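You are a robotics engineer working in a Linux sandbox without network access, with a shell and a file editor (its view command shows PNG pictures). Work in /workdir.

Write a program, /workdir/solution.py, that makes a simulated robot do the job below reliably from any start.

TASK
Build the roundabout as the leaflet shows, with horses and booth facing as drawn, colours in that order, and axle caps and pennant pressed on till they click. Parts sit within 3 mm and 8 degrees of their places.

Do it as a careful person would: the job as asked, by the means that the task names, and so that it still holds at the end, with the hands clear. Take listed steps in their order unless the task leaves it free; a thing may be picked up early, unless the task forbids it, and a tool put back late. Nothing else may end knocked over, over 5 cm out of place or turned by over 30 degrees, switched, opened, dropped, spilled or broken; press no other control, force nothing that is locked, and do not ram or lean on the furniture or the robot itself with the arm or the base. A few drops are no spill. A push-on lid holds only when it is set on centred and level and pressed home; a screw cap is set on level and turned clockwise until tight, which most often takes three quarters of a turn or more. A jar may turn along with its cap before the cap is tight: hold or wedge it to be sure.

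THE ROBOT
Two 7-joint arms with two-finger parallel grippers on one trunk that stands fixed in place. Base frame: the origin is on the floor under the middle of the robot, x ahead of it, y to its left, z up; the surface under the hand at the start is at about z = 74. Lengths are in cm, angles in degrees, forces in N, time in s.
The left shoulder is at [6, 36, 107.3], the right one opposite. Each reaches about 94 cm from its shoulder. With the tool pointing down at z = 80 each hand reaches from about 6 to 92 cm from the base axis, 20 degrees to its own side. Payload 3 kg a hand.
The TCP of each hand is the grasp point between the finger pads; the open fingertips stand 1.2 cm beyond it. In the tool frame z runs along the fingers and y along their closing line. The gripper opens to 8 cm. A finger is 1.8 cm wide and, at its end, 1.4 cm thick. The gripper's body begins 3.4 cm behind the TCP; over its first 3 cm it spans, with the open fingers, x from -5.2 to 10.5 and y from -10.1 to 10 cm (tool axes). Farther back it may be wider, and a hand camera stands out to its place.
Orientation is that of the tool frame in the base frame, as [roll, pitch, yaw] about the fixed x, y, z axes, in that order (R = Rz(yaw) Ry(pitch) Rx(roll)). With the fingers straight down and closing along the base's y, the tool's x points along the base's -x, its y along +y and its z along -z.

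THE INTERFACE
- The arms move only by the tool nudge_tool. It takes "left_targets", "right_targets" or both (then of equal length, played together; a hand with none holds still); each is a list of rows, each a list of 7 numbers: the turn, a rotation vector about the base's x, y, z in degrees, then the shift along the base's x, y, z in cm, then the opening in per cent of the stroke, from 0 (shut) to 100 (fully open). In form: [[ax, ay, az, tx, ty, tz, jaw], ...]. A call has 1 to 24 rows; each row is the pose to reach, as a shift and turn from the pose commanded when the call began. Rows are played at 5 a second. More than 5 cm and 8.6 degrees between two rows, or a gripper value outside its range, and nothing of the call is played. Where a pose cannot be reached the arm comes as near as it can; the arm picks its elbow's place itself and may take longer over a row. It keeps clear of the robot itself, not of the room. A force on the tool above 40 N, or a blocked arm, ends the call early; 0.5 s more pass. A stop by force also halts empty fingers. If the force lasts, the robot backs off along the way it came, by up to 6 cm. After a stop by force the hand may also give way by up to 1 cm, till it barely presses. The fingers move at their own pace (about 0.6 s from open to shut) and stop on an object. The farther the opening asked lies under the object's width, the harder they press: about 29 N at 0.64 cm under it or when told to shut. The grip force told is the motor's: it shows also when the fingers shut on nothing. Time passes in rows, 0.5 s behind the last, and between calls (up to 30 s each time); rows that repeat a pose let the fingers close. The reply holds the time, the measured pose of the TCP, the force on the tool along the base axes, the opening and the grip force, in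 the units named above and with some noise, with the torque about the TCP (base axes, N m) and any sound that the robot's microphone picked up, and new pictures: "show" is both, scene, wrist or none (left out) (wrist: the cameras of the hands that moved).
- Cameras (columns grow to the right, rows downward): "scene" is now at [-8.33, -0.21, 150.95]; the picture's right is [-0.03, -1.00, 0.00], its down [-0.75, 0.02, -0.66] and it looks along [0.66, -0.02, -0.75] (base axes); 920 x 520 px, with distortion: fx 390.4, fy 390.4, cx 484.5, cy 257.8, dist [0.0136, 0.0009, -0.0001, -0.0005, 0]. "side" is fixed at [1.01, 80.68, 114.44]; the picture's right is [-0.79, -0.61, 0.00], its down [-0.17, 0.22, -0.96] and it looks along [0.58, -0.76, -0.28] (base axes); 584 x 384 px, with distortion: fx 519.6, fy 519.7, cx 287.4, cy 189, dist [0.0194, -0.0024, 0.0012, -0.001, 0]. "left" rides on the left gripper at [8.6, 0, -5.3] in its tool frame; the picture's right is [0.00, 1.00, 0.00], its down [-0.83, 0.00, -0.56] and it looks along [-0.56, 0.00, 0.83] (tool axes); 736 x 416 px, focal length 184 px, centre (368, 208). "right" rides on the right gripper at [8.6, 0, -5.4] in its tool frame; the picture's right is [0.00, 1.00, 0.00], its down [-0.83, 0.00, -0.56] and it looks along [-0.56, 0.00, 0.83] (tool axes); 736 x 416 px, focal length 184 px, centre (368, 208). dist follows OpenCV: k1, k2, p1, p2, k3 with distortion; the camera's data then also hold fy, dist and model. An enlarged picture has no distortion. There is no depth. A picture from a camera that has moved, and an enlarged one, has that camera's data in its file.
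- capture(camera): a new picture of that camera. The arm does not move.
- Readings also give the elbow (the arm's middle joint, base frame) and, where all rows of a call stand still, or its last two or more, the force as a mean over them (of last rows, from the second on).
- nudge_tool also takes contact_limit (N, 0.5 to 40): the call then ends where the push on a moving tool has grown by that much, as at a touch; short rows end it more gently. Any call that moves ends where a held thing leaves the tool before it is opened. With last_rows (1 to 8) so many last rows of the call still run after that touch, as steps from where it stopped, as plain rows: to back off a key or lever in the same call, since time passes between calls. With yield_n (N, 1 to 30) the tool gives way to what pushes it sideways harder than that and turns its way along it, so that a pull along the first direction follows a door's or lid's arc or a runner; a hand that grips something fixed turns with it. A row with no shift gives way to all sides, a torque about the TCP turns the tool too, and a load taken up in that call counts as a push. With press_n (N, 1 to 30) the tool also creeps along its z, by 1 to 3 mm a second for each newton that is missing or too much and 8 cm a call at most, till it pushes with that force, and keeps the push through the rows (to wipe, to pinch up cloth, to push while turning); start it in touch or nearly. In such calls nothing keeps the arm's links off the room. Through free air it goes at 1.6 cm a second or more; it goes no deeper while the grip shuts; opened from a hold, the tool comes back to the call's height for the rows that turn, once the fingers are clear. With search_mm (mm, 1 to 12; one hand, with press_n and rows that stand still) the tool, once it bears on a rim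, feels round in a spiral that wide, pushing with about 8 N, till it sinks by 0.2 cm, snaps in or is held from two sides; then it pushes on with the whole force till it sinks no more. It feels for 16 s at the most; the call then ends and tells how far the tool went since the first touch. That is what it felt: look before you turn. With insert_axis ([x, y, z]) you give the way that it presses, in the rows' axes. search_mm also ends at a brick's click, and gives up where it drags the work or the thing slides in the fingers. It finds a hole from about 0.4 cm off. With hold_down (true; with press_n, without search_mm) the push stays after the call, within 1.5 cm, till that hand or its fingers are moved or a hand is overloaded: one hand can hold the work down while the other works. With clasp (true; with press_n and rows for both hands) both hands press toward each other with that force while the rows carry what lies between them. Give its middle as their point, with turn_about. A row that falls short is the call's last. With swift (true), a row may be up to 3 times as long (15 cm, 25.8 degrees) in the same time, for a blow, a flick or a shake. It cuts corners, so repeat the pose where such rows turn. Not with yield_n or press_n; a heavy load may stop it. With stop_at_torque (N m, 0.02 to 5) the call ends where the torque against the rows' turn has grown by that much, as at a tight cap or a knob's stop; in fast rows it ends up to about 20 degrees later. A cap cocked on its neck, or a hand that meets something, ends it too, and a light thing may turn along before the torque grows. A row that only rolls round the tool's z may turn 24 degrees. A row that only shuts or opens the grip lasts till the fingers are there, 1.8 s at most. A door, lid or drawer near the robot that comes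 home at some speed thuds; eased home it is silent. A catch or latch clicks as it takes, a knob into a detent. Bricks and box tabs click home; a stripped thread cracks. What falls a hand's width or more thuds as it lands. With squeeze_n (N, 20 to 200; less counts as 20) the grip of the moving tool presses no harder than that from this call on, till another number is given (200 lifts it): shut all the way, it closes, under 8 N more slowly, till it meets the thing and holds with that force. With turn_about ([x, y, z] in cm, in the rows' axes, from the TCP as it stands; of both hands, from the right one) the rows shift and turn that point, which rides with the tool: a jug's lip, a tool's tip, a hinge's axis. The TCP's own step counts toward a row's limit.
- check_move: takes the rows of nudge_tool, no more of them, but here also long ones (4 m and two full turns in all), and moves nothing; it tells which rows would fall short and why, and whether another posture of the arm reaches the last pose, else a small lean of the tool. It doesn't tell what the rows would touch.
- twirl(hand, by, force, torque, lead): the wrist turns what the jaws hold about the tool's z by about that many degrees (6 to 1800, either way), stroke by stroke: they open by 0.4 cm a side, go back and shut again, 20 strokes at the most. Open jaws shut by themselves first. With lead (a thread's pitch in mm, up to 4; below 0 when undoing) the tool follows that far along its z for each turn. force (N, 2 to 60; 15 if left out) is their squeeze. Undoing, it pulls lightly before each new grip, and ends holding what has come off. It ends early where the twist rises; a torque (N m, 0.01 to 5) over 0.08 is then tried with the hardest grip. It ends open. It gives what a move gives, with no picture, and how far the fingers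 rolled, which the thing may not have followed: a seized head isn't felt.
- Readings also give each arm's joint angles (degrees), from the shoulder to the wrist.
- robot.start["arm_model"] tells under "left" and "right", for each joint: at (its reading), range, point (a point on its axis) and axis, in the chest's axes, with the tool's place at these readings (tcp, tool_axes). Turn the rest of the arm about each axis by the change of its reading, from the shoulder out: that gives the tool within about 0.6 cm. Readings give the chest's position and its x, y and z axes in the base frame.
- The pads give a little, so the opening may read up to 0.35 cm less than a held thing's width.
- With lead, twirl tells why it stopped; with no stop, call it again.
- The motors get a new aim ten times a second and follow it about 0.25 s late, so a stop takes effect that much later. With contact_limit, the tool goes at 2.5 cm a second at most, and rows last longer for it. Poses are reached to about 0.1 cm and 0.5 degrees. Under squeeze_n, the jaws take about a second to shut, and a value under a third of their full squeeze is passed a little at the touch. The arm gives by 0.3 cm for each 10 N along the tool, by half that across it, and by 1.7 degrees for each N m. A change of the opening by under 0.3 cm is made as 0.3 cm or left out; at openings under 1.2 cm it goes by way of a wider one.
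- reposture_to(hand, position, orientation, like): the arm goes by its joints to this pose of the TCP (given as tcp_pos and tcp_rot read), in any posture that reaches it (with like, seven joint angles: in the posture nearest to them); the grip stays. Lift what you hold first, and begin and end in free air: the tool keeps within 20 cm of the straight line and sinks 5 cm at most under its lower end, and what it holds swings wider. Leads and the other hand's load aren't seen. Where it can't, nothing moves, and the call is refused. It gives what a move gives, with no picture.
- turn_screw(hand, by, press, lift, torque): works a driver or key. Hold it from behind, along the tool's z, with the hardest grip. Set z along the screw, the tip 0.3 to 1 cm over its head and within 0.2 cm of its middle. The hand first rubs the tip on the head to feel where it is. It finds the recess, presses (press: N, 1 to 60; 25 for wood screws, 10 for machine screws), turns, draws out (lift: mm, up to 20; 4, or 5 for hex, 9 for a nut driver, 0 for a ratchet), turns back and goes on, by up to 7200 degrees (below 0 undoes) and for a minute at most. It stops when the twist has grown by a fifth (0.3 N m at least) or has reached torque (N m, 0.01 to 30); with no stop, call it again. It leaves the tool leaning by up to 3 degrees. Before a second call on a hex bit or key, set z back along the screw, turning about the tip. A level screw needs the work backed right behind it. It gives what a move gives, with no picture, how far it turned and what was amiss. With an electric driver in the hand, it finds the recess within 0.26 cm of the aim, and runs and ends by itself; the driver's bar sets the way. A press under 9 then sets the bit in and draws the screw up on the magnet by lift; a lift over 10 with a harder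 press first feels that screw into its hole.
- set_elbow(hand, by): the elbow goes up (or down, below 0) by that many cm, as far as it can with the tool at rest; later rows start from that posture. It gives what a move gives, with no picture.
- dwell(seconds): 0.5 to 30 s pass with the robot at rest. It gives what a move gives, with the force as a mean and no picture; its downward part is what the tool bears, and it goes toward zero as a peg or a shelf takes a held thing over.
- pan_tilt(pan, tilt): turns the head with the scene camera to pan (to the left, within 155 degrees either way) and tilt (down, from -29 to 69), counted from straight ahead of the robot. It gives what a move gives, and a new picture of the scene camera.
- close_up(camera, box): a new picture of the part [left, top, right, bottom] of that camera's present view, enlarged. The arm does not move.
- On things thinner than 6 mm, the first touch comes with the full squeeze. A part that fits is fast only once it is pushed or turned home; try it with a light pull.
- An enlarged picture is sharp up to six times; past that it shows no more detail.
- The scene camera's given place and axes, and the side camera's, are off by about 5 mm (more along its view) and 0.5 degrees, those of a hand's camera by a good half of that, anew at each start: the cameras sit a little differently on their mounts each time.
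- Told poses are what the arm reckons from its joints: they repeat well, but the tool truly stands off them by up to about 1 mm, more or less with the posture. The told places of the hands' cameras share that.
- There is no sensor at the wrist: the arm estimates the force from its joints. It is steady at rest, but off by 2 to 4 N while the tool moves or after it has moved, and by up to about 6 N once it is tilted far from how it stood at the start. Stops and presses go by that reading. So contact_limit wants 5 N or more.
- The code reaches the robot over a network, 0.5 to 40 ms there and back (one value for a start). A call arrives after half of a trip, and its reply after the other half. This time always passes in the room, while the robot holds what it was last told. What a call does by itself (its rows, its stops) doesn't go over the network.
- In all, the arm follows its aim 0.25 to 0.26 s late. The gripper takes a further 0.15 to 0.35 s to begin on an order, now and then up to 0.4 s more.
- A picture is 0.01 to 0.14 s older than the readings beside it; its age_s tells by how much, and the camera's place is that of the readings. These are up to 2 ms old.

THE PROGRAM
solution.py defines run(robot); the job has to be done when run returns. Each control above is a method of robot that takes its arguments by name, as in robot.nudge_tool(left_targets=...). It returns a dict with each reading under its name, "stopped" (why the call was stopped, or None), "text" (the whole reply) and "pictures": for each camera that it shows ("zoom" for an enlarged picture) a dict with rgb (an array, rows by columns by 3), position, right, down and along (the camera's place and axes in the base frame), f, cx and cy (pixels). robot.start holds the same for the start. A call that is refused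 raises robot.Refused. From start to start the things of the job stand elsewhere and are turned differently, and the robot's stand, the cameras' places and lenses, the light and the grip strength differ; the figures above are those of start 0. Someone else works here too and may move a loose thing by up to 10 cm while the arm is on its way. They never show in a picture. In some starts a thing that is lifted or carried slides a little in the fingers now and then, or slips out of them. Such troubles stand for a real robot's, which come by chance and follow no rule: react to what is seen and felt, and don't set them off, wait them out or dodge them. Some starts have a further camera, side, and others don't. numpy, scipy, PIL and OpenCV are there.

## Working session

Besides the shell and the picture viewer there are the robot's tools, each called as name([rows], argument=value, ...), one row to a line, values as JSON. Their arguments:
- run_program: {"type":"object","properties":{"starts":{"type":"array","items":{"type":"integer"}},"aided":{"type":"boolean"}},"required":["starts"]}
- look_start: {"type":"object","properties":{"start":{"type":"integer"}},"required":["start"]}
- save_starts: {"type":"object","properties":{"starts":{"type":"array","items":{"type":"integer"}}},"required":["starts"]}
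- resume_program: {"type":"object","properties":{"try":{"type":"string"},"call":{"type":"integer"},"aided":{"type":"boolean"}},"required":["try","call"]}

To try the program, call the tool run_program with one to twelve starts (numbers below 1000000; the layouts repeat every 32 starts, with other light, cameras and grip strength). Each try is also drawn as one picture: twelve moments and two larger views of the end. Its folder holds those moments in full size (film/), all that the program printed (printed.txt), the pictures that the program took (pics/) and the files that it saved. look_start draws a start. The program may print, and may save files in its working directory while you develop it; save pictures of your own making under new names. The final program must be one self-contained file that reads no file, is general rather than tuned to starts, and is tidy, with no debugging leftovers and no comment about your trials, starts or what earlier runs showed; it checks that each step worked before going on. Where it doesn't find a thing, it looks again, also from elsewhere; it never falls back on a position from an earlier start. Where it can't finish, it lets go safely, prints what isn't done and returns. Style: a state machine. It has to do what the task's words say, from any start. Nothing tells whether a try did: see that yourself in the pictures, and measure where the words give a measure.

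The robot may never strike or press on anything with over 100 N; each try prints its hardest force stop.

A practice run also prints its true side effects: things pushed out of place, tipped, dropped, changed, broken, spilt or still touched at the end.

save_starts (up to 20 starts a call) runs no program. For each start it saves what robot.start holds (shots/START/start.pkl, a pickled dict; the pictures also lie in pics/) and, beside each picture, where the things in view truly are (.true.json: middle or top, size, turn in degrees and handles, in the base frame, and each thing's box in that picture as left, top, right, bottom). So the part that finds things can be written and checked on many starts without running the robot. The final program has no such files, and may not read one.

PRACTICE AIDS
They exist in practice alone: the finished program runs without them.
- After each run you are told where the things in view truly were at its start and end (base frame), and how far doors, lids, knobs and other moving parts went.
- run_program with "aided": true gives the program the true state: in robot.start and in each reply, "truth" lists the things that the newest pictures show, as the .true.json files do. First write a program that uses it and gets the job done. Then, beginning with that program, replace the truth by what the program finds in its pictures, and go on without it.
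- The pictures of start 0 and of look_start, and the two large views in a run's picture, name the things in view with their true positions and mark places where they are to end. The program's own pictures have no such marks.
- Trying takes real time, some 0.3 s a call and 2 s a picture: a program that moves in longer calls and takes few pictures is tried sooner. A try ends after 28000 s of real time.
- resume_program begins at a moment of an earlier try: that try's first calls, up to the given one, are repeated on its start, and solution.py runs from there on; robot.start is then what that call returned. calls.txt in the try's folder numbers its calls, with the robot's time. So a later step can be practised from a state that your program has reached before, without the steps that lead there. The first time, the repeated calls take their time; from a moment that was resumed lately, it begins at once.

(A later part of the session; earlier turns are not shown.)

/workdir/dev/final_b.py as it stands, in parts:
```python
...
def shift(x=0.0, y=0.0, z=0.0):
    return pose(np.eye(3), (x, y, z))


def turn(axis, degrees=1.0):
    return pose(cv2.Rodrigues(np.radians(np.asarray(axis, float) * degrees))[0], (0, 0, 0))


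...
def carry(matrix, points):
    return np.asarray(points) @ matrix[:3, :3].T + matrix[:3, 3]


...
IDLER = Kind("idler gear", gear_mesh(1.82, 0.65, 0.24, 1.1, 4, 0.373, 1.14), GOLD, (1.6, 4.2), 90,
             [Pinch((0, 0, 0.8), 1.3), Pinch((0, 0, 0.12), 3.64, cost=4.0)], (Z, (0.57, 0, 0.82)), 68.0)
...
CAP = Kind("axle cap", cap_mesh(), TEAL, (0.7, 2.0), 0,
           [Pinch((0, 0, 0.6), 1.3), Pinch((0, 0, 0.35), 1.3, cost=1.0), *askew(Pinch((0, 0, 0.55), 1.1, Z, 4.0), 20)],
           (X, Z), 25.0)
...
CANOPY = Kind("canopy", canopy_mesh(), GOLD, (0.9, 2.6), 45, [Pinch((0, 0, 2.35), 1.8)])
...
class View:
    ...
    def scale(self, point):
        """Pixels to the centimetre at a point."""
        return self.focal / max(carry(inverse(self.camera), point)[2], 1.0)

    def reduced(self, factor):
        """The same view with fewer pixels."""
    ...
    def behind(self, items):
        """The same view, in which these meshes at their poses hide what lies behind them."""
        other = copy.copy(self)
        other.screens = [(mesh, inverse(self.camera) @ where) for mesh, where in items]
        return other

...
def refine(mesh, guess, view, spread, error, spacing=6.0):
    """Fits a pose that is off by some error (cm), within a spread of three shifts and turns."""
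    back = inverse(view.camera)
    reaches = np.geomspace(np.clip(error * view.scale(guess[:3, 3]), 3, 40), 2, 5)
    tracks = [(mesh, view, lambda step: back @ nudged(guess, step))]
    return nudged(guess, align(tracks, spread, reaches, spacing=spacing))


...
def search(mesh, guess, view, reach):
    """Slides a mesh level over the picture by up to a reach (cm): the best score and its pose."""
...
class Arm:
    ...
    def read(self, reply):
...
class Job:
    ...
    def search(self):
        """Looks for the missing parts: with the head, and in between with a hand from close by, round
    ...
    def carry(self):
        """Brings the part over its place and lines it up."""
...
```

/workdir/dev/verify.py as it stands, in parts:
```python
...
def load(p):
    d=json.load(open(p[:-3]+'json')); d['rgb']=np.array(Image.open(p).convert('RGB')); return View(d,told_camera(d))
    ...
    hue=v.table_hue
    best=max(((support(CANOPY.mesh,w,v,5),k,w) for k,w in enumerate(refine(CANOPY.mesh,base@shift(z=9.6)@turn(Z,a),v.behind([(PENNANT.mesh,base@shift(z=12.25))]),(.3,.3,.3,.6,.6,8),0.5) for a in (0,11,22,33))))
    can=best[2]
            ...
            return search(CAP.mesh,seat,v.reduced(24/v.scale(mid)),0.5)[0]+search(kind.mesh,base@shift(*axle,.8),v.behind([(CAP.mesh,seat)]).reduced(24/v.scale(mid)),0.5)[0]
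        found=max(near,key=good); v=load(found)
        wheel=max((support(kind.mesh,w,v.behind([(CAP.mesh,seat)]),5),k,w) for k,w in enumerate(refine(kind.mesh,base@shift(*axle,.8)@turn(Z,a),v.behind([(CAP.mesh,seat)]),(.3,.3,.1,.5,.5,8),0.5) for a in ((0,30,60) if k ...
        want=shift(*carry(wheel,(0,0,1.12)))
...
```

run_program(starts=[549699,282724,655980,168203,387274,843185])

```text
start 549699: the program ran to its end; ended at 902 s after 572 calls; force stops 0; side effects: none; picture: runs/047_start549699/film.png
truly, at the start (base frame, cm): thrust collar middle [44.5, -11.1, 74.4], turned -14.0 degrees; large gear middle [54.6, 22.3, 75.2], turned 141.0 degrees; idler gear middle [53.0, 1.7, 74.5], turned -167.0 degrees; red crank wheel middle [44.9, -1.1, 75.5], turned 178.0 degrees; pay booth middle [64.6, -11.4, 76.1], turned -164.0 degrees; roundabout deck middle [71.0, 24.9, 75.0], turned 9.0 degrees; red horse middle [65.6, -16.9, 75.9], turned 12.0 degrees; teal horse middle [71.8, -17.2, 75.9], turned -23.0 degrees; yellow horse middle [76.3, 2.6, 75.9], turned 130.0 degrees; red horse middle [50.6, -18.5, 75.9], turned -89.0 degrees; teal horse middle [49.6, 9.6, 75.9], turned 29.0 degrees; yellow horse middle [61.0, -28.5, 75.9], turned 15.0 degrees; purple striped drum middle [75.5, -4.9, 75.1], turned 148.0 degrees; red striped drum middle [68.8, -28.9, 75.1], turned 51.0 degrees; striped canopy middle [79.4, -37.0, 75.3], turned -82.0 degrees; axle cap middle [56.1, -30.6, 74.5], turned 76.0 degrees
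truly, at the end (base frame, cm): thrust collar middle [64.7, 8.0, 76.4], turned 166.0 degrees; large gear middle [64.7, 8.0, 78.0], turned -30.0 degrees; idler gear middle [64.7, 2.5, 77.3], turned 180.0 degrees; red crank wheel middle [64.7, -0.6, 78.3], turned -90.0 degrees; pay booth middle [69.1, -0.3, 78.1], turned -90.0 degrees; roundabout deck middle [64.7, 8.0, 80.2], turned 151.0 degrees; red horse middle [69.3, 8.1, 81.3], turned 91.0 degrees; teal horse middle [62.5, 3.9, 81.3], turned -30.0 degrees; yellow horse middle [62.3, 11.9, 81.3], turned -149.0 degrees; red horse middle [60.1, 7.9, 81.3], turned -90.0 degrees; teal horse middle [67.0, 12.1, 81.3], turned 151.0 degrees; yellow horse middle [67.2, 4.1, 81.3], turned 31.0 degrees; purple striped drum middle [64.7, 8.0, 82.3], turned 92.0 degrees; red striped drum middle [64.7, 8.0, 84.5], turned -151.0 degrees; striped canopy middle [64.7, 8.0, 86.9], turned -136.0 degrees; axle cap middle [64.7, 2.5, 78.5], turned -163.0 degrees
The roundabout is built.

start 282724: the program ran to its end; ended at 975 s after 620 calls; force stops 0; side effects: none; picture: runs/047_start282724/film.png
truly, at the start (base frame, cm): thrust collar middle [47.2, 17.6, 74.4], turned -161.0 degrees; large gear middle [53.2, 28.2, 75.2], turned 19.0 degrees; idler gear middle [74.9, -19.7, 74.5], turned 168.0 degrees; red crank wheel middle [51.6, -14.4, 75.5], turned -128.0 degrees; pay booth middle [57.4, -14.2, 76.1], turned 83.0 degrees; roundabout deck middle [74.2, 30.4, 75.0], turned -70.0 degrees; red horse middle [51.5, -8.5, 75.9], turned -158.0 degrees; teal horse middle [74.2, -4.2, 75.9], turned 155.0 degrees; yellow horse middle [79.6, 1.8, 75.9], turned 82.0 degrees; red horse middle [52.9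, 10.0, 75.9], turned 125.0 degrees; teal horse middle [46.5, 0.4, 75.9], turned -149.0 degrees; yellow horse middle [74.6, 1.3, 75.9], turned 1.0 degrees; purple striped drum middle [66.9, -14.4, 75.1], turned 73.0 degrees; red striped drum middle [75.9, -12.1, 75.1], turned -97.0 degrees; striped canopy middle [74.2, -35.1, 75.3], turned -179.0 degrees; axle cap middle [55.1, 18.8, 74.5], turned 75.0 degrees
truly, at the end (base frame, cm): thrust collar middle [64.7, 8.0, 76.4], turned -11.0 degrees; large gear middle [64.7, 8.0, 78.0], turned -30.0 degrees; idler gear middle [64.7, 2.5, 77.3], turned -180.0 degrees; red crank wheel middle [64.7, -0.6, 78.3], turned -93.0 degrees; pay booth middle [69.1, -0.3, 78.1], turned -90.0 degrees; roundabout deck middle [64.7, 8.0, 80.2], turned 91.0 degrees; red horse middle [69.3, 8.1, 81.3], turned 90.0 degrees; teal horse middle [62.5, 3.9, 81.3], turned -30.0 degrees; yellow horse middle [67.1, 4.1, 81.3], turned 31.0 degrees; red horse middle [60.2, 7.9, 81.3], turned -90.0 degrees; teal horse middle [66.9, 12.0, 81.3], turned 150.0 degrees; yellow horse middle [62.4, 12.0, 81.3], turned -149.0 degrees; purple striped drum middle [64.7, 8.0, 82.3], turned 91.0 degrees; red striped drum middle [64.7, 8.0, 84.5], turned 91.0 degrees; striped canopy middle [64.7, 8.0, 86.9], turned 136.0 degrees; axle cap middle [64.7, -0.6, 78.5], turned 69.0 degrees
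The roundabout is built.

start 655980: the program ran to its end; ended at 923 s after 595 calls; force stops 0; side effects: none; picture: runs/047_start655980/film.png
truly, at the start (base frame, cm): thrust collar middle [50.5, 35.3, 74.4], turned 82.0 degrees; large gear middle [78.5, 17.4, 75.2], turned 9.0 degrees; idler gear middle [57.0, -9.8, 74.5], turned 152.0 degrees; red crank wheel middle [53.1, 14.0, 75.5], turned 159.0 degrees; pay booth middle [61.1, -26.4, 76.1], turned 30.0 degrees; roundabout deck middle [71.8, 32.6, 75.0], turned -88.0 degrees; red horse middle [78.6, 9.1, 75.9], turned 171.0 degrees; teal horse middle [41.8, -18.5, 75.9], turned 160.0 degrees; yellow horse middle [73.7, -16.9, 75.9], turned 92.0 degrees; red horse middle [58.0, 21.4, 75.9], turned 159.0 degrees; teal horse middle [76.2, -2.2, 75.9], turned 52.0 degrees; yellow horse middle [49.4, 6.8, 75.9], turned -177.0 degrees; purple striped drum middle [75.9, -11.4, 75.1], turned 147.0 degrees; red striped drum middle [41.8, 8.4, 75.1], turned 107.0 degrees; striped canopy middle [81.6, -32.3, 75.3], turned 119.0 degrees; axle cap middle [49.6, 1.0, 74.5], turned 97.0 degrees
truly, at the end (base frame, cm): thrust collar middle [64.7, 8.0, 76.4], turned -143.0 degrees; large gear middle [64.7, 8.0, 78.0], turned 30.0 degrees; idler gear middle [64.7, 2.5, 77.3], turned -93.0 degrees; red crank wheel middle [64.7, -0.6, 78.3], turned -90.0 degrees; pay booth middle [69.1, -0.3, 78.1], turned -90.0 degrees; roundabout deck middle [64.7, 8.0, 80.2], turned 30.0 degrees; red horse middle [60.2, 7.9, 81.3], turned -90.0 degrees; teal horse middle [67.0, 12.0, 81.3], turned 150.0 degrees; yellow horse middle [62.4, 11.9, 81.3], turned -150.0 degrees; red horse middle [69.3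, 8.0, 81.3], turned 90.0 degrees; teal horse middle [62.5, 3.9, 81.3], turned -30.0 degrees; yellow horse middle [67.0, 4.0, 81.3], turned 30.0 degrees; purple striped drum middle [64.7, 8.0, 82.3], turned 150.0 degrees; red striped drum middle [64.7, 8.0, 84.5], turned -30.0 degrees; striped canopy middle [64.7, 8.0, 86.9], turned 135.0 degrees; axle cap middle [64.7, 2.5, 78.5], turned 8.0 degrees
The large gear slipped out of the fingers.
The roundabout is built.

start 168203: the program ran to its end; ended at 915 s after 579 calls; force stops 0; side effects: none; picture: runs/047_start168203/film.png
truly, at the start (base frame, cm): thrust collar middle [47.5, -5.1, 74.4], turned -102.0 degrees; large gear middle [43.8, 22.0, 75.2], turned -68.0 degrees; idler gear middle [70.2, -19.7, 74.5], turned -142.0 degrees; red crank wheel middle [41.2, -10.8, 75.5], turned 86.0 degrees; pay booth middle [44.6, 2.3, 76.1], turned 63.0 degrees; roundabout deck middle [70.0, 23.1, 75.0], turned 74.0 degrees; red horse middle [76.7, 7.0, 75.9], turned 57.0 degrees; teal horse middle [58.3, -28.1, 75.9], turned 116.0 degrees; yellow horse middle [54.3, -12.2, 75.9], turned 155.0 degrees; red horse middle [48.3, -23.4, 75.9], turned -80.0 degrees; teal horse middle [76.2, -20.4, 75.9], turned 135.0 degrees; yellow horse middle [68.2, -11.9, 75.9], turned -20.0 degrees; purple striped drum middle [76.3, -2.5, 75.1], turned -132.0 degrees; red striped drum middle [63.0, -16.7, 75.1], turned -154.0 degrees; striped canopy middle [74.2, -31.6, 75.3], turned 3.0 degrees; axle cap middle [60.3, -33.3, 74.5], turned 171.0 degrees
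truly, at the end (base frame, cm): thrust collar middle [64.7, 3.0, 76.4], turned -11.0 degrees; large gear middle [64.7, 3.0, 78.0], turned 90.0 degrees; idler gear middle [64.7, -2.5, 77.3], turned 178.0 degrees; red crank wheel middle [64.7, -5.6, 78.3], turned -90.0 degrees; pay booth middle [69.1, -5.3, 78.1], turned -90.0 degrees; roundabout deck middle [64.7, 3.0, 80.2], turned -150.0 degrees; red horse middle [60.1, 3.0, 81.3], turned -90.0 degrees; teal horse middle [62.5, -1.0, 81.3], turned -30.0 degrees; yellow horse middle [67.1, -0.9, 81.3], turned 30.0 degrees; red horse middle [69.3, 3.1, 81.3], turned 90.0 degrees; teal horse middle [67.0, 7.0, 81.3], turned 150.0 degrees; yellow horse middle [62.4, 7.0, 81.3], turned -150.0 degrees; purple striped drum middle [64.7, 3.0, 82.3], turned 90.0 degrees; red striped drum middle [64.7, 3.0, 84.5], turned 30.0 degrees; striped canopy middle [64.7, 3.0, 86.9], turned 45.0 degrees; axle cap middle [64.7, -5.6, 78.5], turned 95.0 degrees
The roundabout is built.

start 387274: the program ran to its end; ended at 1147 s after 690 calls; force stops 0; side effects: none; picture: runs/047_start387274/film.png
truly, at the start (base frame, cm): thrust collar middle [54.2, 0.5, 74.4], turned 69.0 degrees; large gear middle [66.0, 28.4, 75.2], turned -104.0 degrees; idler gear middle [87.3, 5.4, 74.5], turned 25.0 degrees; red crank wheel middle [62.8, 8.3, 75.5], turned -177.0 degrees; pay booth middle [56.7, -6.1, 76.1], turned -175.0 degrees; roundabout deck middle [80.3, 31.4, 75.0], turned -167.0 degrees; red horse middle [62.6, -1.7, 75.9], turned 145.0 degrees; teal horse middle [86.7, -1.2, 75.9], turned 60.0 degrees; yellow horse middle [49.8, -11.0, 75.9], turned -172.0 degrees; red horse middle [82.4,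 -20.8, 75.9], turned 129.0 degrees; teal horse middle [65.0, -16.3, 75.9], turned 53.0 degrees; yellow horse middle [64.2, -22.8, 75.9], turned 96.0 degrees; purple striped drum middle [69.4, -25.7, 75.1], turned -43.0 degrees; red striped drum middle [52.5, -17.8, 75.1], turned -28.0 degrees; striped canopy middle [85.4, -31.4, 75.3], turned 163.0 degrees; axle cap middle [91.0, 17.1, 74.5], turned 34.0 degrees
truly, at the end (base frame, cm): thrust collar middle [74.8, 8.0, 76.4], turned -140.0 degrees; large gear middle [74.8, 8.0, 78.0], turned -150.0 degrees; idler gear middle [74.8, 2.6, 77.3], turned -179.0 degrees; red crank wheel middle [74.8, -0.6, 78.3], turned -90.0 degrees; pay booth middle [79.2, -0.3, 78.1], turned -90.0 degrees; roundabout deck middle [74.8, 8.1, 80.2], turned 150.0 degrees; red horse middle [79.4, 8.1, 81.3], turned 89.0 degrees; teal horse middle [77.1, 12.1, 81.3], turned 149.0 degrees; yellow horse middle [77.1, 4.1, 81.3], turned 30.0 degrees; red horse middle [70.2, 8.1, 81.3], turned -90.0 degrees; teal horse middle [72.5, 4.1, 81.3], turned -29.0 degrees; yellow horse middle [72.4, 12.0, 81.3], turned -151.0 degrees; purple striped drum middle [74.8, 8.0, 82.3], turned -90.0 degrees; red striped drum middle [74.8, 8.0, 84.5], turned -150.0 degrees; striped canopy middle [74.8, 8.1, 86.9], turned -135.0 degrees; axle cap middle [74.8, -0.6, 78.5], turned 67.0 degrees
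The canopy slipped out of the fingers.
The roundabout is built.

start 843185: the program ran to its end; ended at 938 s after 607 calls; force stops 0; side effects: none; picture: runs/047_start843185/film.png
truly, at the start (base frame, cm): thrust collar middle [74.0, -5.2, 74.4], turned -74.0 degrees; large gear middle [52.5, 29.9, 75.2], turned 86.0 degrees; idler gear middle [56.1, -7.0, 74.5], turned -148.0 degrees; red crank wheel middle [76.5, 14.4, 75.5], turned -171.0 degrees; pay booth middle [55.1, 7.0, 76.1], turned -114.0 degrees; roundabout deck middle [72.9, 29.8, 75.0], turned 53.0 degrees; red horse middle [45.1, 14.1, 75.9], turned -76.0 degrees; teal horse middle [76.4, -12.9, 75.9], turned 155.0 degrees; yellow horse middle [41.4, -4.5, 75.9], turned 166.0 degrees; red horse middle [55.2, 0.9, 75.9], turned -63.0 degrees; teal horse middle [49.0, 1.6, 75.9], turned -65.0 degrees; yellow horse middle [64.0, -7.3, 75.9], turned 117.0 degrees; purple striped drum middle [42.8, -0.2, 75.1], turned -24.0 degrees; red striped drum middle [50.7, -24.6, 75.1], turned -26.0 degrees; striped canopy middle [72.5, -29.9, 75.3], turned -90.0 degrees; axle cap middle [69.0, -8.3, 74.5], turned 126.0 degrees
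truly, at the end (base frame, cm): thrust collar middle [64.7, 8.0, 76.4], turned 62.0 degrees; large gear middle [64.7, 8.0, 78.0], turned -90.0 degrees; idler gear middle [64.7, 2.5, 77.3], turned -180.0 degrees; red crank wheel middle [64.7, -0.6, 78.3], turned -90.0 degrees; pay booth middle [69.1, -0.3, 78.1], turned -90.0 degrees; roundabout deck middle [64.7, 8.0, 80.2], turned 30.0 degrees; red horse middle [69.3, 8.0, 81.3], turned 90.0 degrees; teal horse middle [67.0, 12.0, 81.3], turned 150.0 degrees; yellow horse middle [62.4, 11.9, 81.3], turned -150.0 degrees; red horse middle [60.2, 7.9, 81.3], turned -90.0 degrees; teal horse middle [62.5, 4.0, 81.3], turned -29.0 degrees; yellow horse middle [67.1, 4.0, 81.3], turned 30.0 degrees; purple striped drum middle [64.7, 8.0, 82.3], turned 150.0 degrees; red striped drum middle [64.7, 8.0, 84.5], turned -90.0 degrees; striped canopy middle [64.7, 8.0, 86.9], turned 45.0 degrees; axle cap middle [64.7, -0.6, 78.5], turned 115.0 degrees
The roundabout is built.
```

run_program(starts=[883233,862620,357012,814157,872376])

```text
start 883233: the program ran to its end; ended at 893 s after 600 calls; force stops 0; side effects: none; picture: runs/048_start883233/film.png
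truly, at the start (base frame, cm): thrust collar middle [49.9, 0.3, 74.4], turned -109.0 degrees; large gear middle [44.9, 26.5, 75.2], turned -1.0 degrees; idler gear middle [69.3, -35.2, 74.5], turned -159.0 degrees; red crank wheel middle [53.5, -7.1, 75.5], turned -95.0 degrees; pay booth middle [77.5, -20.4, 76.1], turned 174.0 degrees; roundabout deck middle [73.9, 29.0, 75.0], turned 104.0 degrees; red horse middle [68.8, -19.0, 75.9], turned 111.0 degrees; teal horse middle [47.3, 11.2, 75.9], turned -134.0 degrees; yellow horse middle [55.3, -0.5, 75.9], turned 94.0 degrees; red horse middle [48.2, -19.5, 75.9], turned 164.0 degrees; teal horse middle [53.9, -22.9, 75.9], turned 71.0 degrees; yellow horse middle [79.5, 12.0, 75.9], turned -126.0 degrees; purple striped drum middle [59.1, -28.1, 75.1], turned 56.0 degrees; red striped drum middle [46.7, -8.4, 75.1], turned 64.0 degrees; striped canopy middle [91.7, -29.5, 75.3], turned 70.0 degrees; axle cap middle [59.2, 22.0, 74.5], turned 103.0 degrees
truly, at the end (base frame, cm): thrust collar middle [64.7, 8.0, 76.4], turned -79.0 degrees; large gear middle [64.7, 8.0, 78.0], turned 150.0 degrees; idler gear middle [64.7, 2.5, 77.3], turned 180.0 degrees; red crank wheel middle [64.7, -0.6, 78.3], turned -89.0 degrees; pay booth middle [69.1, -0.3, 78.1], turned -90.0 degrees; roundabout deck middle [64.7, 8.0, 80.2], turned -90.0 degrees; red horse middle [60.1, 8.0, 81.3], turned -90.0 degrees; teal horse middle [62.4, 4.0, 81.3], turned -31.0 degrees; yellow horse middle [67.0, 4.0, 81.3], turned 30.0 degrees; red horse middle [69.3, 8.0, 81.3], turned 90.0 degrees; teal horse middle [67.0, 12.0, 81.3], turned 150.0 degrees; yellow horse middle [62.4, 11.9, 81.3], turned -150.0 degrees; purple striped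 drum middle [64.7, 8.0, 82.3], turned -30.0 degrees; red striped drum middle [64.7, 8.0, 84.5], turned -150.0 degrees; striped canopy middle [64.7, 8.0, 86.9], turned -135.0 degrees; axle cap middle [64.7, 2.5, 78.5], turned 87.0 degrees
The roundabout is built.

start 862620: the program ran to its end; ended at 904 s after 602 calls; force stops 0; side effects: none; picture: runs/048_start862620/film.png
truly, at the start (base frame, cm): thrust collar middle [58.3, 21.5, 74.4], turned 128.0 degrees; large gear middle [48.0, 27.3, 75.2], turned 89.0 degrees; idler gear middle [60.2, -15.3, 74.5], turned -54.0 degrees; red crank wheel middle [43.4, 3.3, 75.5], turned 161.0 degrees; pay booth middle [51.2, -16.5, 76.1], turned -176.0 degrees; roundabout deck middle [69.7, 26.8, 75.0], turned 14.0 degrees; red horse middle [79.9, -13.0, 75.9], turned 125.0 degrees; teal horse middle [66.5, -6.6, 75.9], turned -21.0 degrees; yellow horse middle [65.1, -26.7, 75.9], turned -100.0 degrees; red horse middle [78.3, -7.2, 75.9], turned -101.0 degrees; teal horse middle [53.5, 5.3, 75.9], turned -30.0 degrees; yellow horse middle [75.9, 11.9, 75.9], turned -112.0 degrees; purple striped drum middle [74.9, 7.0, 75.1], turned 142.0 degrees; red striped drum middle [73.1, -11.8, 75.1], turned 149.0 degrees; striped canopy middle [87.1, -33.7, 75.3], turned -136.0 degrees; axle cap middle [36.4, -11.7, 74.5], turned 67.0 degrees
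truly, at the end (base frame, cm): thrust collar middle [64.7, 8.0, 76.4], turned -52.0 degrees; large gear middle [64.7, 8.0, 78.0], turned 30.0 degrees; idler gear middle [64.7, 2.5, 77.3], turned -90.0 degrees; red crank wheel middle [64.7, -0.6, 78.3], turned -90.0 degrees; pay booth middle [69.1, -0.2, 78.1], turned -90.0 degrees; roundabout deck middle [64.7, 8.0, 80.2], turned -150.0 degrees; red horse middle [60.1, 7.9, 81.3], turned -90.0 degrees; teal horse middle [67.0, 12.0, 81.3], turned 150.0 degrees; yellow horse middle [67.1, 4.1, 81.3], turned 30.0 degrees; red horse middle [69.3, 8.1, 81.3], turned 90.0 degrees; teal horse middle [62.5, 4.0, 81.3], turned -30.0 degrees; yellow horse middle [62.4, 12.0, 81.3], turned -150.0 degrees; purple striped drum middle [64.7, 8.0, 82.3], turned 90.0 degrees; red striped drum middle [64.7, 8.0, 84.5], turned -30.0 degrees; striped canopy middle [64.7, 8.0, 86.9], turned 135.0 degrees; axle cap middle [64.7, 2.5, 78.5], turned -9.0 degrees
The roundabout is built.

start 357012: the program ran to its end; ended at 885 s after 573 calls; force stops 0; side effects: none; picture: runs/048_start357012/film.png
truly, at the start (base frame, cm): thrust collar middle [71.9, 18.1, 74.4], turned 9.0 degrees; large gear middle [60.3, 25.5, 75.2], turned 103.0 degrees; idler gear middle [72.0, -8.3, 74.5], turned -62.0 degrees; red crank wheel middle [45.3, -14.6, 75.5], turned -86.0 degrees; pay booth middle [59.2, 11.4, 76.1], turned -174.0 degrees; roundabout deck middle [75.6, 29.4, 75.0], turned 86.0 degrees; red horse middle [81.5, -14.4, 75.9], turned 15.0 degrees; teal horse middle [60.4, -4.2, 75.9], turned -100.0 degrees; yellow horse middle [63.0, -19.5, 75.9], turned -150.0 degrees; red horse middle [56.4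, 16.6, 75.9], turned 33.0 degrees; teal horse middle [74.5, -18.5, 75.9], turned -88.0 degrees; yellow horse middle [83.1, -9.8, 75.9], turned 162.0 degrees; purple striped drum middle [52.7, 6.6, 75.1], turned -134.0 degrees; red striped drum middle [61.7, -30.4, 75.1], turned 35.0 degrees; striped canopy middle [80.3, -35.7, 75.3], turned -164.0 degrees; axle cap middle [52.2, -4.0, 74.5], turned 56.0 degrees
truly, at the end (base frame, cm): thrust collar middle [69.7, 8.0, 76.4], turned 144.0 degrees; large gear middle [69.7, 8.0, 78.0], turned -30.0 degrees; idler gear middle [69.7, 2.5, 77.3], turned -90.0 degrees; red crank wheel middle [69.7, -0.6, 78.3], turned -90.0 degrees; pay booth middle [74.1, -0.3, 78.1], turned -90.0 degrees; roundabout deck middle [69.7, 8.0, 80.2], turned 30.0 degrees; red horse middle [74.3, 8.1, 81.3], turned 90.0 degrees; teal horse middle [67.5, 4.0, 81.3], turned -30.0 degrees; yellow horse middle [72.1, 4.1, 81.3], turned 30.0 degrees; red horse middle [65.1, 8.0, 81.3], turned -90.0 degrees; teal horse middle [72.0, 12.0, 81.3], turned 150.0 degrees; yellow horse middle [67.4, 12.0, 81.3], turned -149.0 degrees; purple striped drum middle [69.7, 8.0, 82.3], turned 30.0 degrees; red striped drum middle [69.7, 8.1, 84.5], turned -90.0 degrees; striped canopy middle [69.7, 8.0, 86.9], turned -135.0 degrees; axle cap middle [69.7, 2.5, 78.5], turned -94.0 degrees
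The roundabout is built.

start 814157: the program ran to its end; ended at 1086 s after 714 calls; force stops 0; side effects: none; picture: runs/048_start814157/film.png
truly, at the start (base frame, cm): thrust collar middle [49.2, -5.6, 74.4], turned 132.0 degrees; large gear middle [52.9, 21.7, 75.2], turned -96.0 degrees; idler gear middle [53.8, -20.7, 74.5], turned -143.0 degrees; red crank wheel middle [65.5, -15.8, 75.5], turned 135.0 degrees; pay booth middle [74.1, -21.7, 76.1], turned -173.0 degrees; roundabout deck middle [73.6, 28.1, 75.0], turned -86.0 degrees; red horse middle [54.2, 4.9, 75.9], turned -99.0 degrees; teal horse middle [90.0, -29.2, 75.9], turned 37.0 degrees; yellow horse middle [53.4, -14.0, 75.9], turned 43.0 degrees; red horse middle [62.5, 22.6, 75.9], turned 125.0 degrees; teal horse middle [79.8, 3.4, 75.9], turned -103.0 degrees; yellow horse middle [44.4, 9.3, 75.9], turned 92.0 degrees; purple striped drum middle [68.5, -7.1, 75.1], turned -157.0 degrees; red striped drum middle [74.8, 16.8, 75.1], turned 48.0 degrees; striped canopy middle [69.3, -38.0, 75.3], turned -150.0 degrees; axle cap middle [57.7, -13.8, 74.5], turned 74.0 degrees
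truly, at the end (base frame, cm): thrust collar middle [64.7, 8.0, 76.4], turned -63.0 degrees; large gear middle [64.7, 8.0, 78.0], turned -150.0 degrees; idler gear middle [64.7, 2.5, 77.3], turned 0.0 degrees; red crank wheel middle [64.7, -0.6, 78.3], turned -89.0 degrees; pay booth middle [69.1, -0.3, 78.1], turned -90.0 degrees; roundabout deck middle [64.7, 8.0, 80.2], turned -151.0 degrees; red horse middle [69.3, 8.0, 81.3], turned 89.0 degrees; teal horse middle [62.4, 4.0, 81.3], turned -30.0 degrees; yellow horse middle [62.5, 12.0, 81.3], turned -151.0 degrees; red horse middle [60.1, 8.1, 81.3], turned -91.0 degrees; teal horse middle [67.1, 12.0, 81.3], turned 149.0 degrees; yellow horse middle [67.0, 4.0, 81.3], turned 29.0 degrees; purple striped drum middle [64.7, 8.0, 82.3], turned 30.0 degrees; red striped drum middle [64.7, 8.0, 84.5], turned 90.0 degrees; striped canopy middle [64.7, 8.0, 86.9], turned 135.0 degrees; axle cap middle [64.7, 2.5, 78.5], turned -18.0 degrees
The teal horse slipped out of the fingers.
The roundabout is built.

start 872376: the program ran to its end; ended at 892 s after 586 calls; force stops 0; side effects: none; picture: runs/048_start872376/film.png
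truly, at the start (base frame, cm): thrust collar middle [59.1, 32.2, 74.4], turned 2.0 degrees; large gear middle [49.6, 3.9, 75.2], turned 173.0 degrees; idler gear middle [45.8, 17.0, 74.5], turned 99.0 degrees; red crank wheel middle [35.5, -18.2, 75.5], turned -139.0 degrees; pay booth middle [42.6, 6.4, 76.1], turned 87.0 degrees; roundabout deck middle [73.3, 27.0, 75.0], turned -101.0 degrees; red horse middle [61.8, 22.6, 75.9], turned 51.0 degrees; teal horse middle [56.2, -22.6, 75.9], turned -55.0 degrees; yellow horse middle [60.5, -8.7, 75.9], turned -175.0 degrees; red horse middle [62.6, -18.0, 75.9], turned 62.0 degrees; teal horse middle [77.6, 6.2, 75.9], turned -15.0 degrees; yellow horse middle [57.5, -15.6, 75.9], turned 41.0 degrees; purple striped drum middle [76.8, -5.7, 75.1], turned -123.0 degrees; red striped drum middle [78.2, 11.7, 75.1], turned 78.0 degrees; striped canopy middle [72.8, -37.8, 75.3], turned -98.0 degrees; axle cap middle [77.4, 2.2, 74.5], turned -148.0 degrees
truly, at the end (base frame, cm): thrust collar middle [64.7, 8.0, 76.4], turned -118.0 degrees; large gear middle [64.7, 8.0, 78.0], turned 30.0 degrees; idler gear middle [64.7, 2.5, 77.3], turned 0.0 degrees; red crank wheel middle [64.7, -0.6, 78.3], turned -90.0 degrees; pay booth middle [69.1, -0.3, 78.1], turned -90.0 degrees; roundabout deck middle [64.7, 8.0, 80.2], turned -150.0 degrees; red horse middle [69.4, 8.1, 81.3], turned 91.0 degrees; teal horse middle [67.0, 12.1, 81.3], turned 151.0 degrees; yellow horse middle [62.4, 12.0, 81.3], turned -150.0 degrees; red horse middle [60.2, 7.9, 81.3], turned -89.0 degrees; teal horse middle [62.5, 4.0, 81.3], turned -29.0 degrees; yellow horse middle [67.1, 4.1, 81.3], turned 31.0 degrees; purple striped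 drum middle [64.7, 8.0, 82.3], turned -89.0 degrees; red striped drum middle [64.7, 8.0, 84.5], turned -150.0 degrees; striped canopy middle [64.7, 8.0, 86.9], turned -45.0 degrees; axle cap middle [64.7, -0.6, 78.5], turned -118.0 degrees
The roundabout is built.
```

```bash
cd /workdir/dev; python verify.py 549699:64.7,8 282724:64.7,8 655980:64.7,8 168203:64.7,3 387274:74.8,8.05 843185:64.7,8 883233:64.7,8 862620:64.7,8 357012:69.7,8 814157:64.7,8 872376:64.7,8; cmp ../solution.py ../runs/048_start872376/solution.py && cmp ../solution.py ../runs/047_start549699/solution.py && echo same file; cat ../runs/04[78]*/printed.txt | sort | uniq -c
```

```text
 047_start549699 pennant over canopy hub [ 0.01  0.02 -0.24] yaw -117.1 tilt 0.1 fit 0.57 | cap dz -0.01 fit 0.35 | cap dz +0.26 fit 0.27
 047_start282724 pennant over canopy hub [-0.02 -0.01  0.14] yaw -90.5 tilt 0.1 fit 0.83 | cap dz +0.04 fit 0.78 | cap dz +0.08 fit 0.85
 047_start655980 pennant over canopy hub [0.03 0.01 0.13] yaw -88.8 tilt 0.2 fit 0.86 | cap dz -0.07 fit 0.82 | cap dz +0.04 fit 0.72
 047_start168203 pennant over canopy hub [-0.    0.01  0.08] yaw -88.8 tilt 0.4 fit 0.81 | cap dz +0.05 fit 0.80 | cap dz +0.07 fit 0.93
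 047_start387274 pennant over canopy hub [ 0.01 -0.01  0.13] yaw -88.5 tilt 0.3 fit 0.91 | cap dz +0.37 fit 0.30 | cap dz +0.01 fit 0.81
 047_start843185 pennant over canopy hub [-0.01 -0.01  0.13] yaw -89.4 tilt 0.2 fit 0.85 | cap dz -0.16 fit 0.56 | cap dz +0.02 fit 0.72
 048_start883233 pennant over canopy hub [-0.02 -0.01  0.11] yaw -88.3 tilt 0.3 fit 0.87 | cap dz +0.00 fit 0.83 | cap dz -0.16 fit 0.77
 048_start862620 pennant over canopy hub [0.02 0.01 0.15] yaw -90.8 tilt 0.2 fit 0.92 | cap dz +0.08 fit 0.82 | cap dz +0.08 fit 0.92
 048_start357012 pennant over canopy hub [-0.   -0.01  0.15] yaw -90.0 tilt 0.5 fit 0.92 | cap dz +0.02 fit 0.84 | cap dz +0.03 fit 0.91
 048_start814157 pennant over canopy hub [-0.02  0.    0.16] yaw -91.3 tilt 0.3 fit 0.93 | cap dz +0.06 fit 0.85 | cap dz +0.09 fit 0.90
 048_start872376 pennant over canopy hub [-0.02  0.    0.14] yaw -91.2 tilt 0.1 fit 0.88 | cap dz +0.04 fit 0.81 | cap dz +0.07 fit 0.91
same file
      1 The canopy slipped out of the fingers.
      1 The large gear slipped out of the fingers.
     11 The roundabout is built.
      1 The teal horse slipped out of the fingers.
```

View /workdir/dev/s1.png

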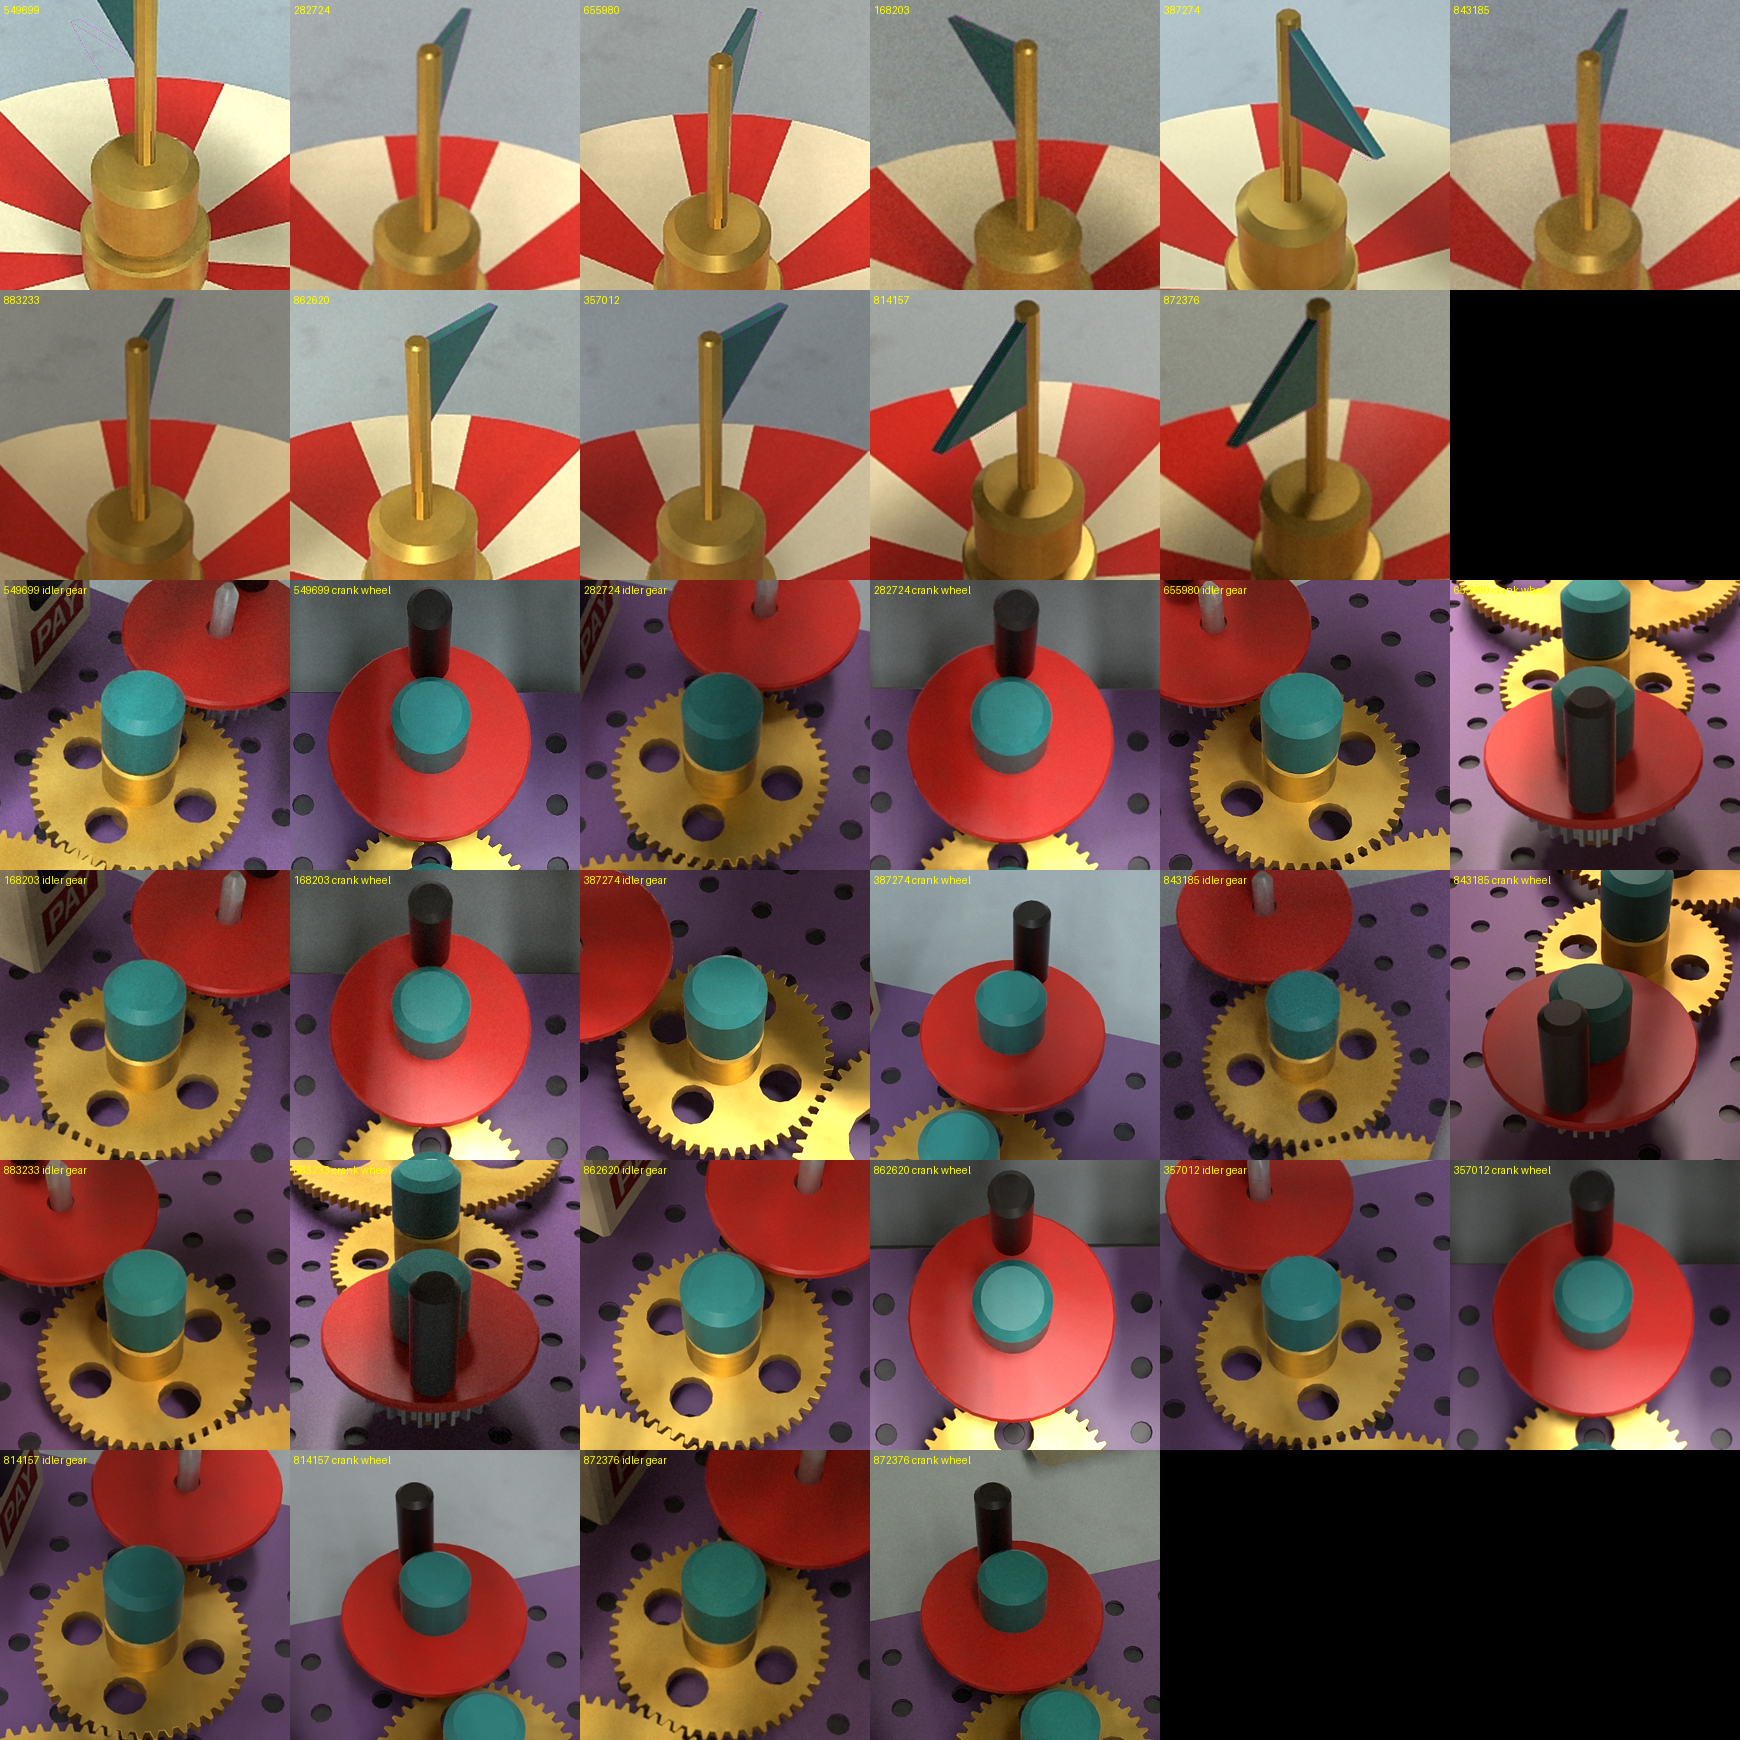

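View /workdir/runs/047_start387274/film.png

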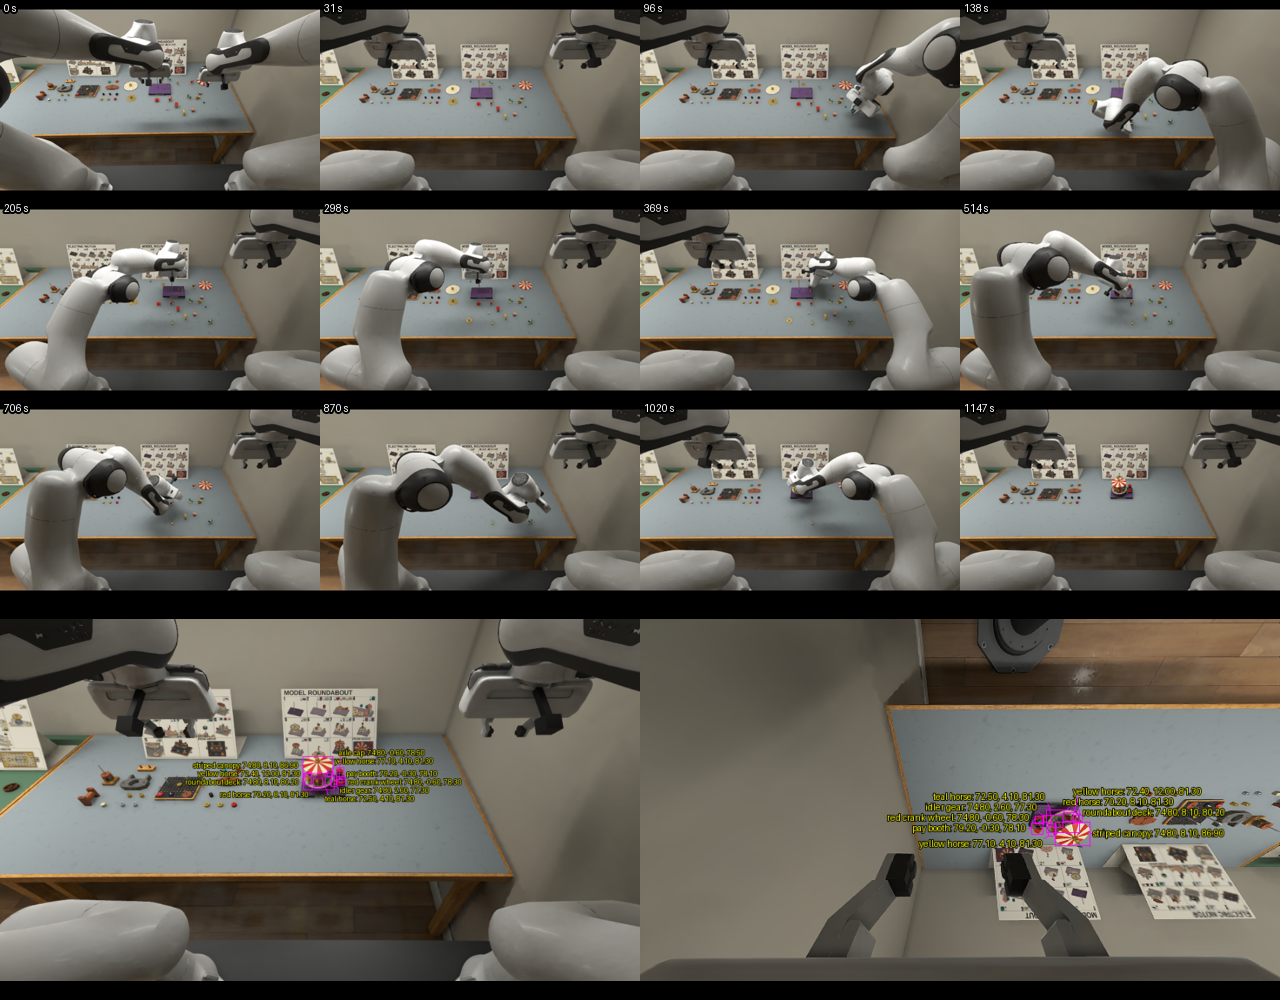

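```bash
cd /workdir/dev; python - <<'E'
s=open('verify.py').read()
s=s.replace("for k,w in enumerate(refine(CANOPY.mesh,base@shift(z=9.6)@turn(Z,a),","for k,w in enumerate(refine(CANOPY.mesh,search(CANOPY.mesh,base@shift(z=9.6+dz)@turn(Z,a),v.reduced(20/v.scale(carry(base,(0,0,11)))),1.0)[1],").replace("0.5) for a in (0,11,22,33))","0.2) for a in (0,-4,4) for dz in (-.6,-.3,0,.3,.6))")
s=s.replace("found=max(near,key=good); v=load(found)","found=max(near,key=good); v=load(found); v.table_hue=hue")
s=s.replace("refine(kind.mesh,base@shift(*axle,.8)@turn(Z,a),v.behind([(CAP.mesh,seat)]),(.3,.3,.1,.5,.5,8),0.5) for a in ((0,30,60) if kind is IDLER else (0,))",
 "refine(kind.mesh,search(kind.mesh,base@shift(*axle,.8+dz),v.reduced(24/v.scale(mid)),1.0)[1],v,(.3,.3,.3,.5,.5,8),0.1) for dz in (-.6,-.3,0,.3,.6)")
open('verify2.py','w').write(s)
E
python verify2.py 549699:64.7,8 387274:74.8,8.05 843185:64.7,8 883233:64.7,8
```

```text
 047_start549699 pennant over canopy hub [ 0.01 -0.    0.14] yaw -90.1 tilt 0.2 fit 0.82 | cap dz +0.08 fit 0.79 | cap dz +0.04 fit 0.92
 047_start387274 pennant over canopy hub [ 0.01 -0.01  0.13] yaw -88.5 tilt 0.3 fit 0.91 | cap dz +0.07 fit 0.85 | cap dz +0.01 fit 0.81
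 047_start843185 pennant over canopy hub [-0.01 -0.01  0.14] yaw -89.4 tilt 0.3 fit 0.85 | cap dz +0.03 fit 0.79 | cap dz +0.02 fit 0.72
 048_start883233 pennant over canopy hub [-0.02 -0.    0.12] yaw -88.3 tilt 0.4 fit 0.86 | cap dz +0.07 fit 0.79 | cap dz +0.03 fit 0.76
```

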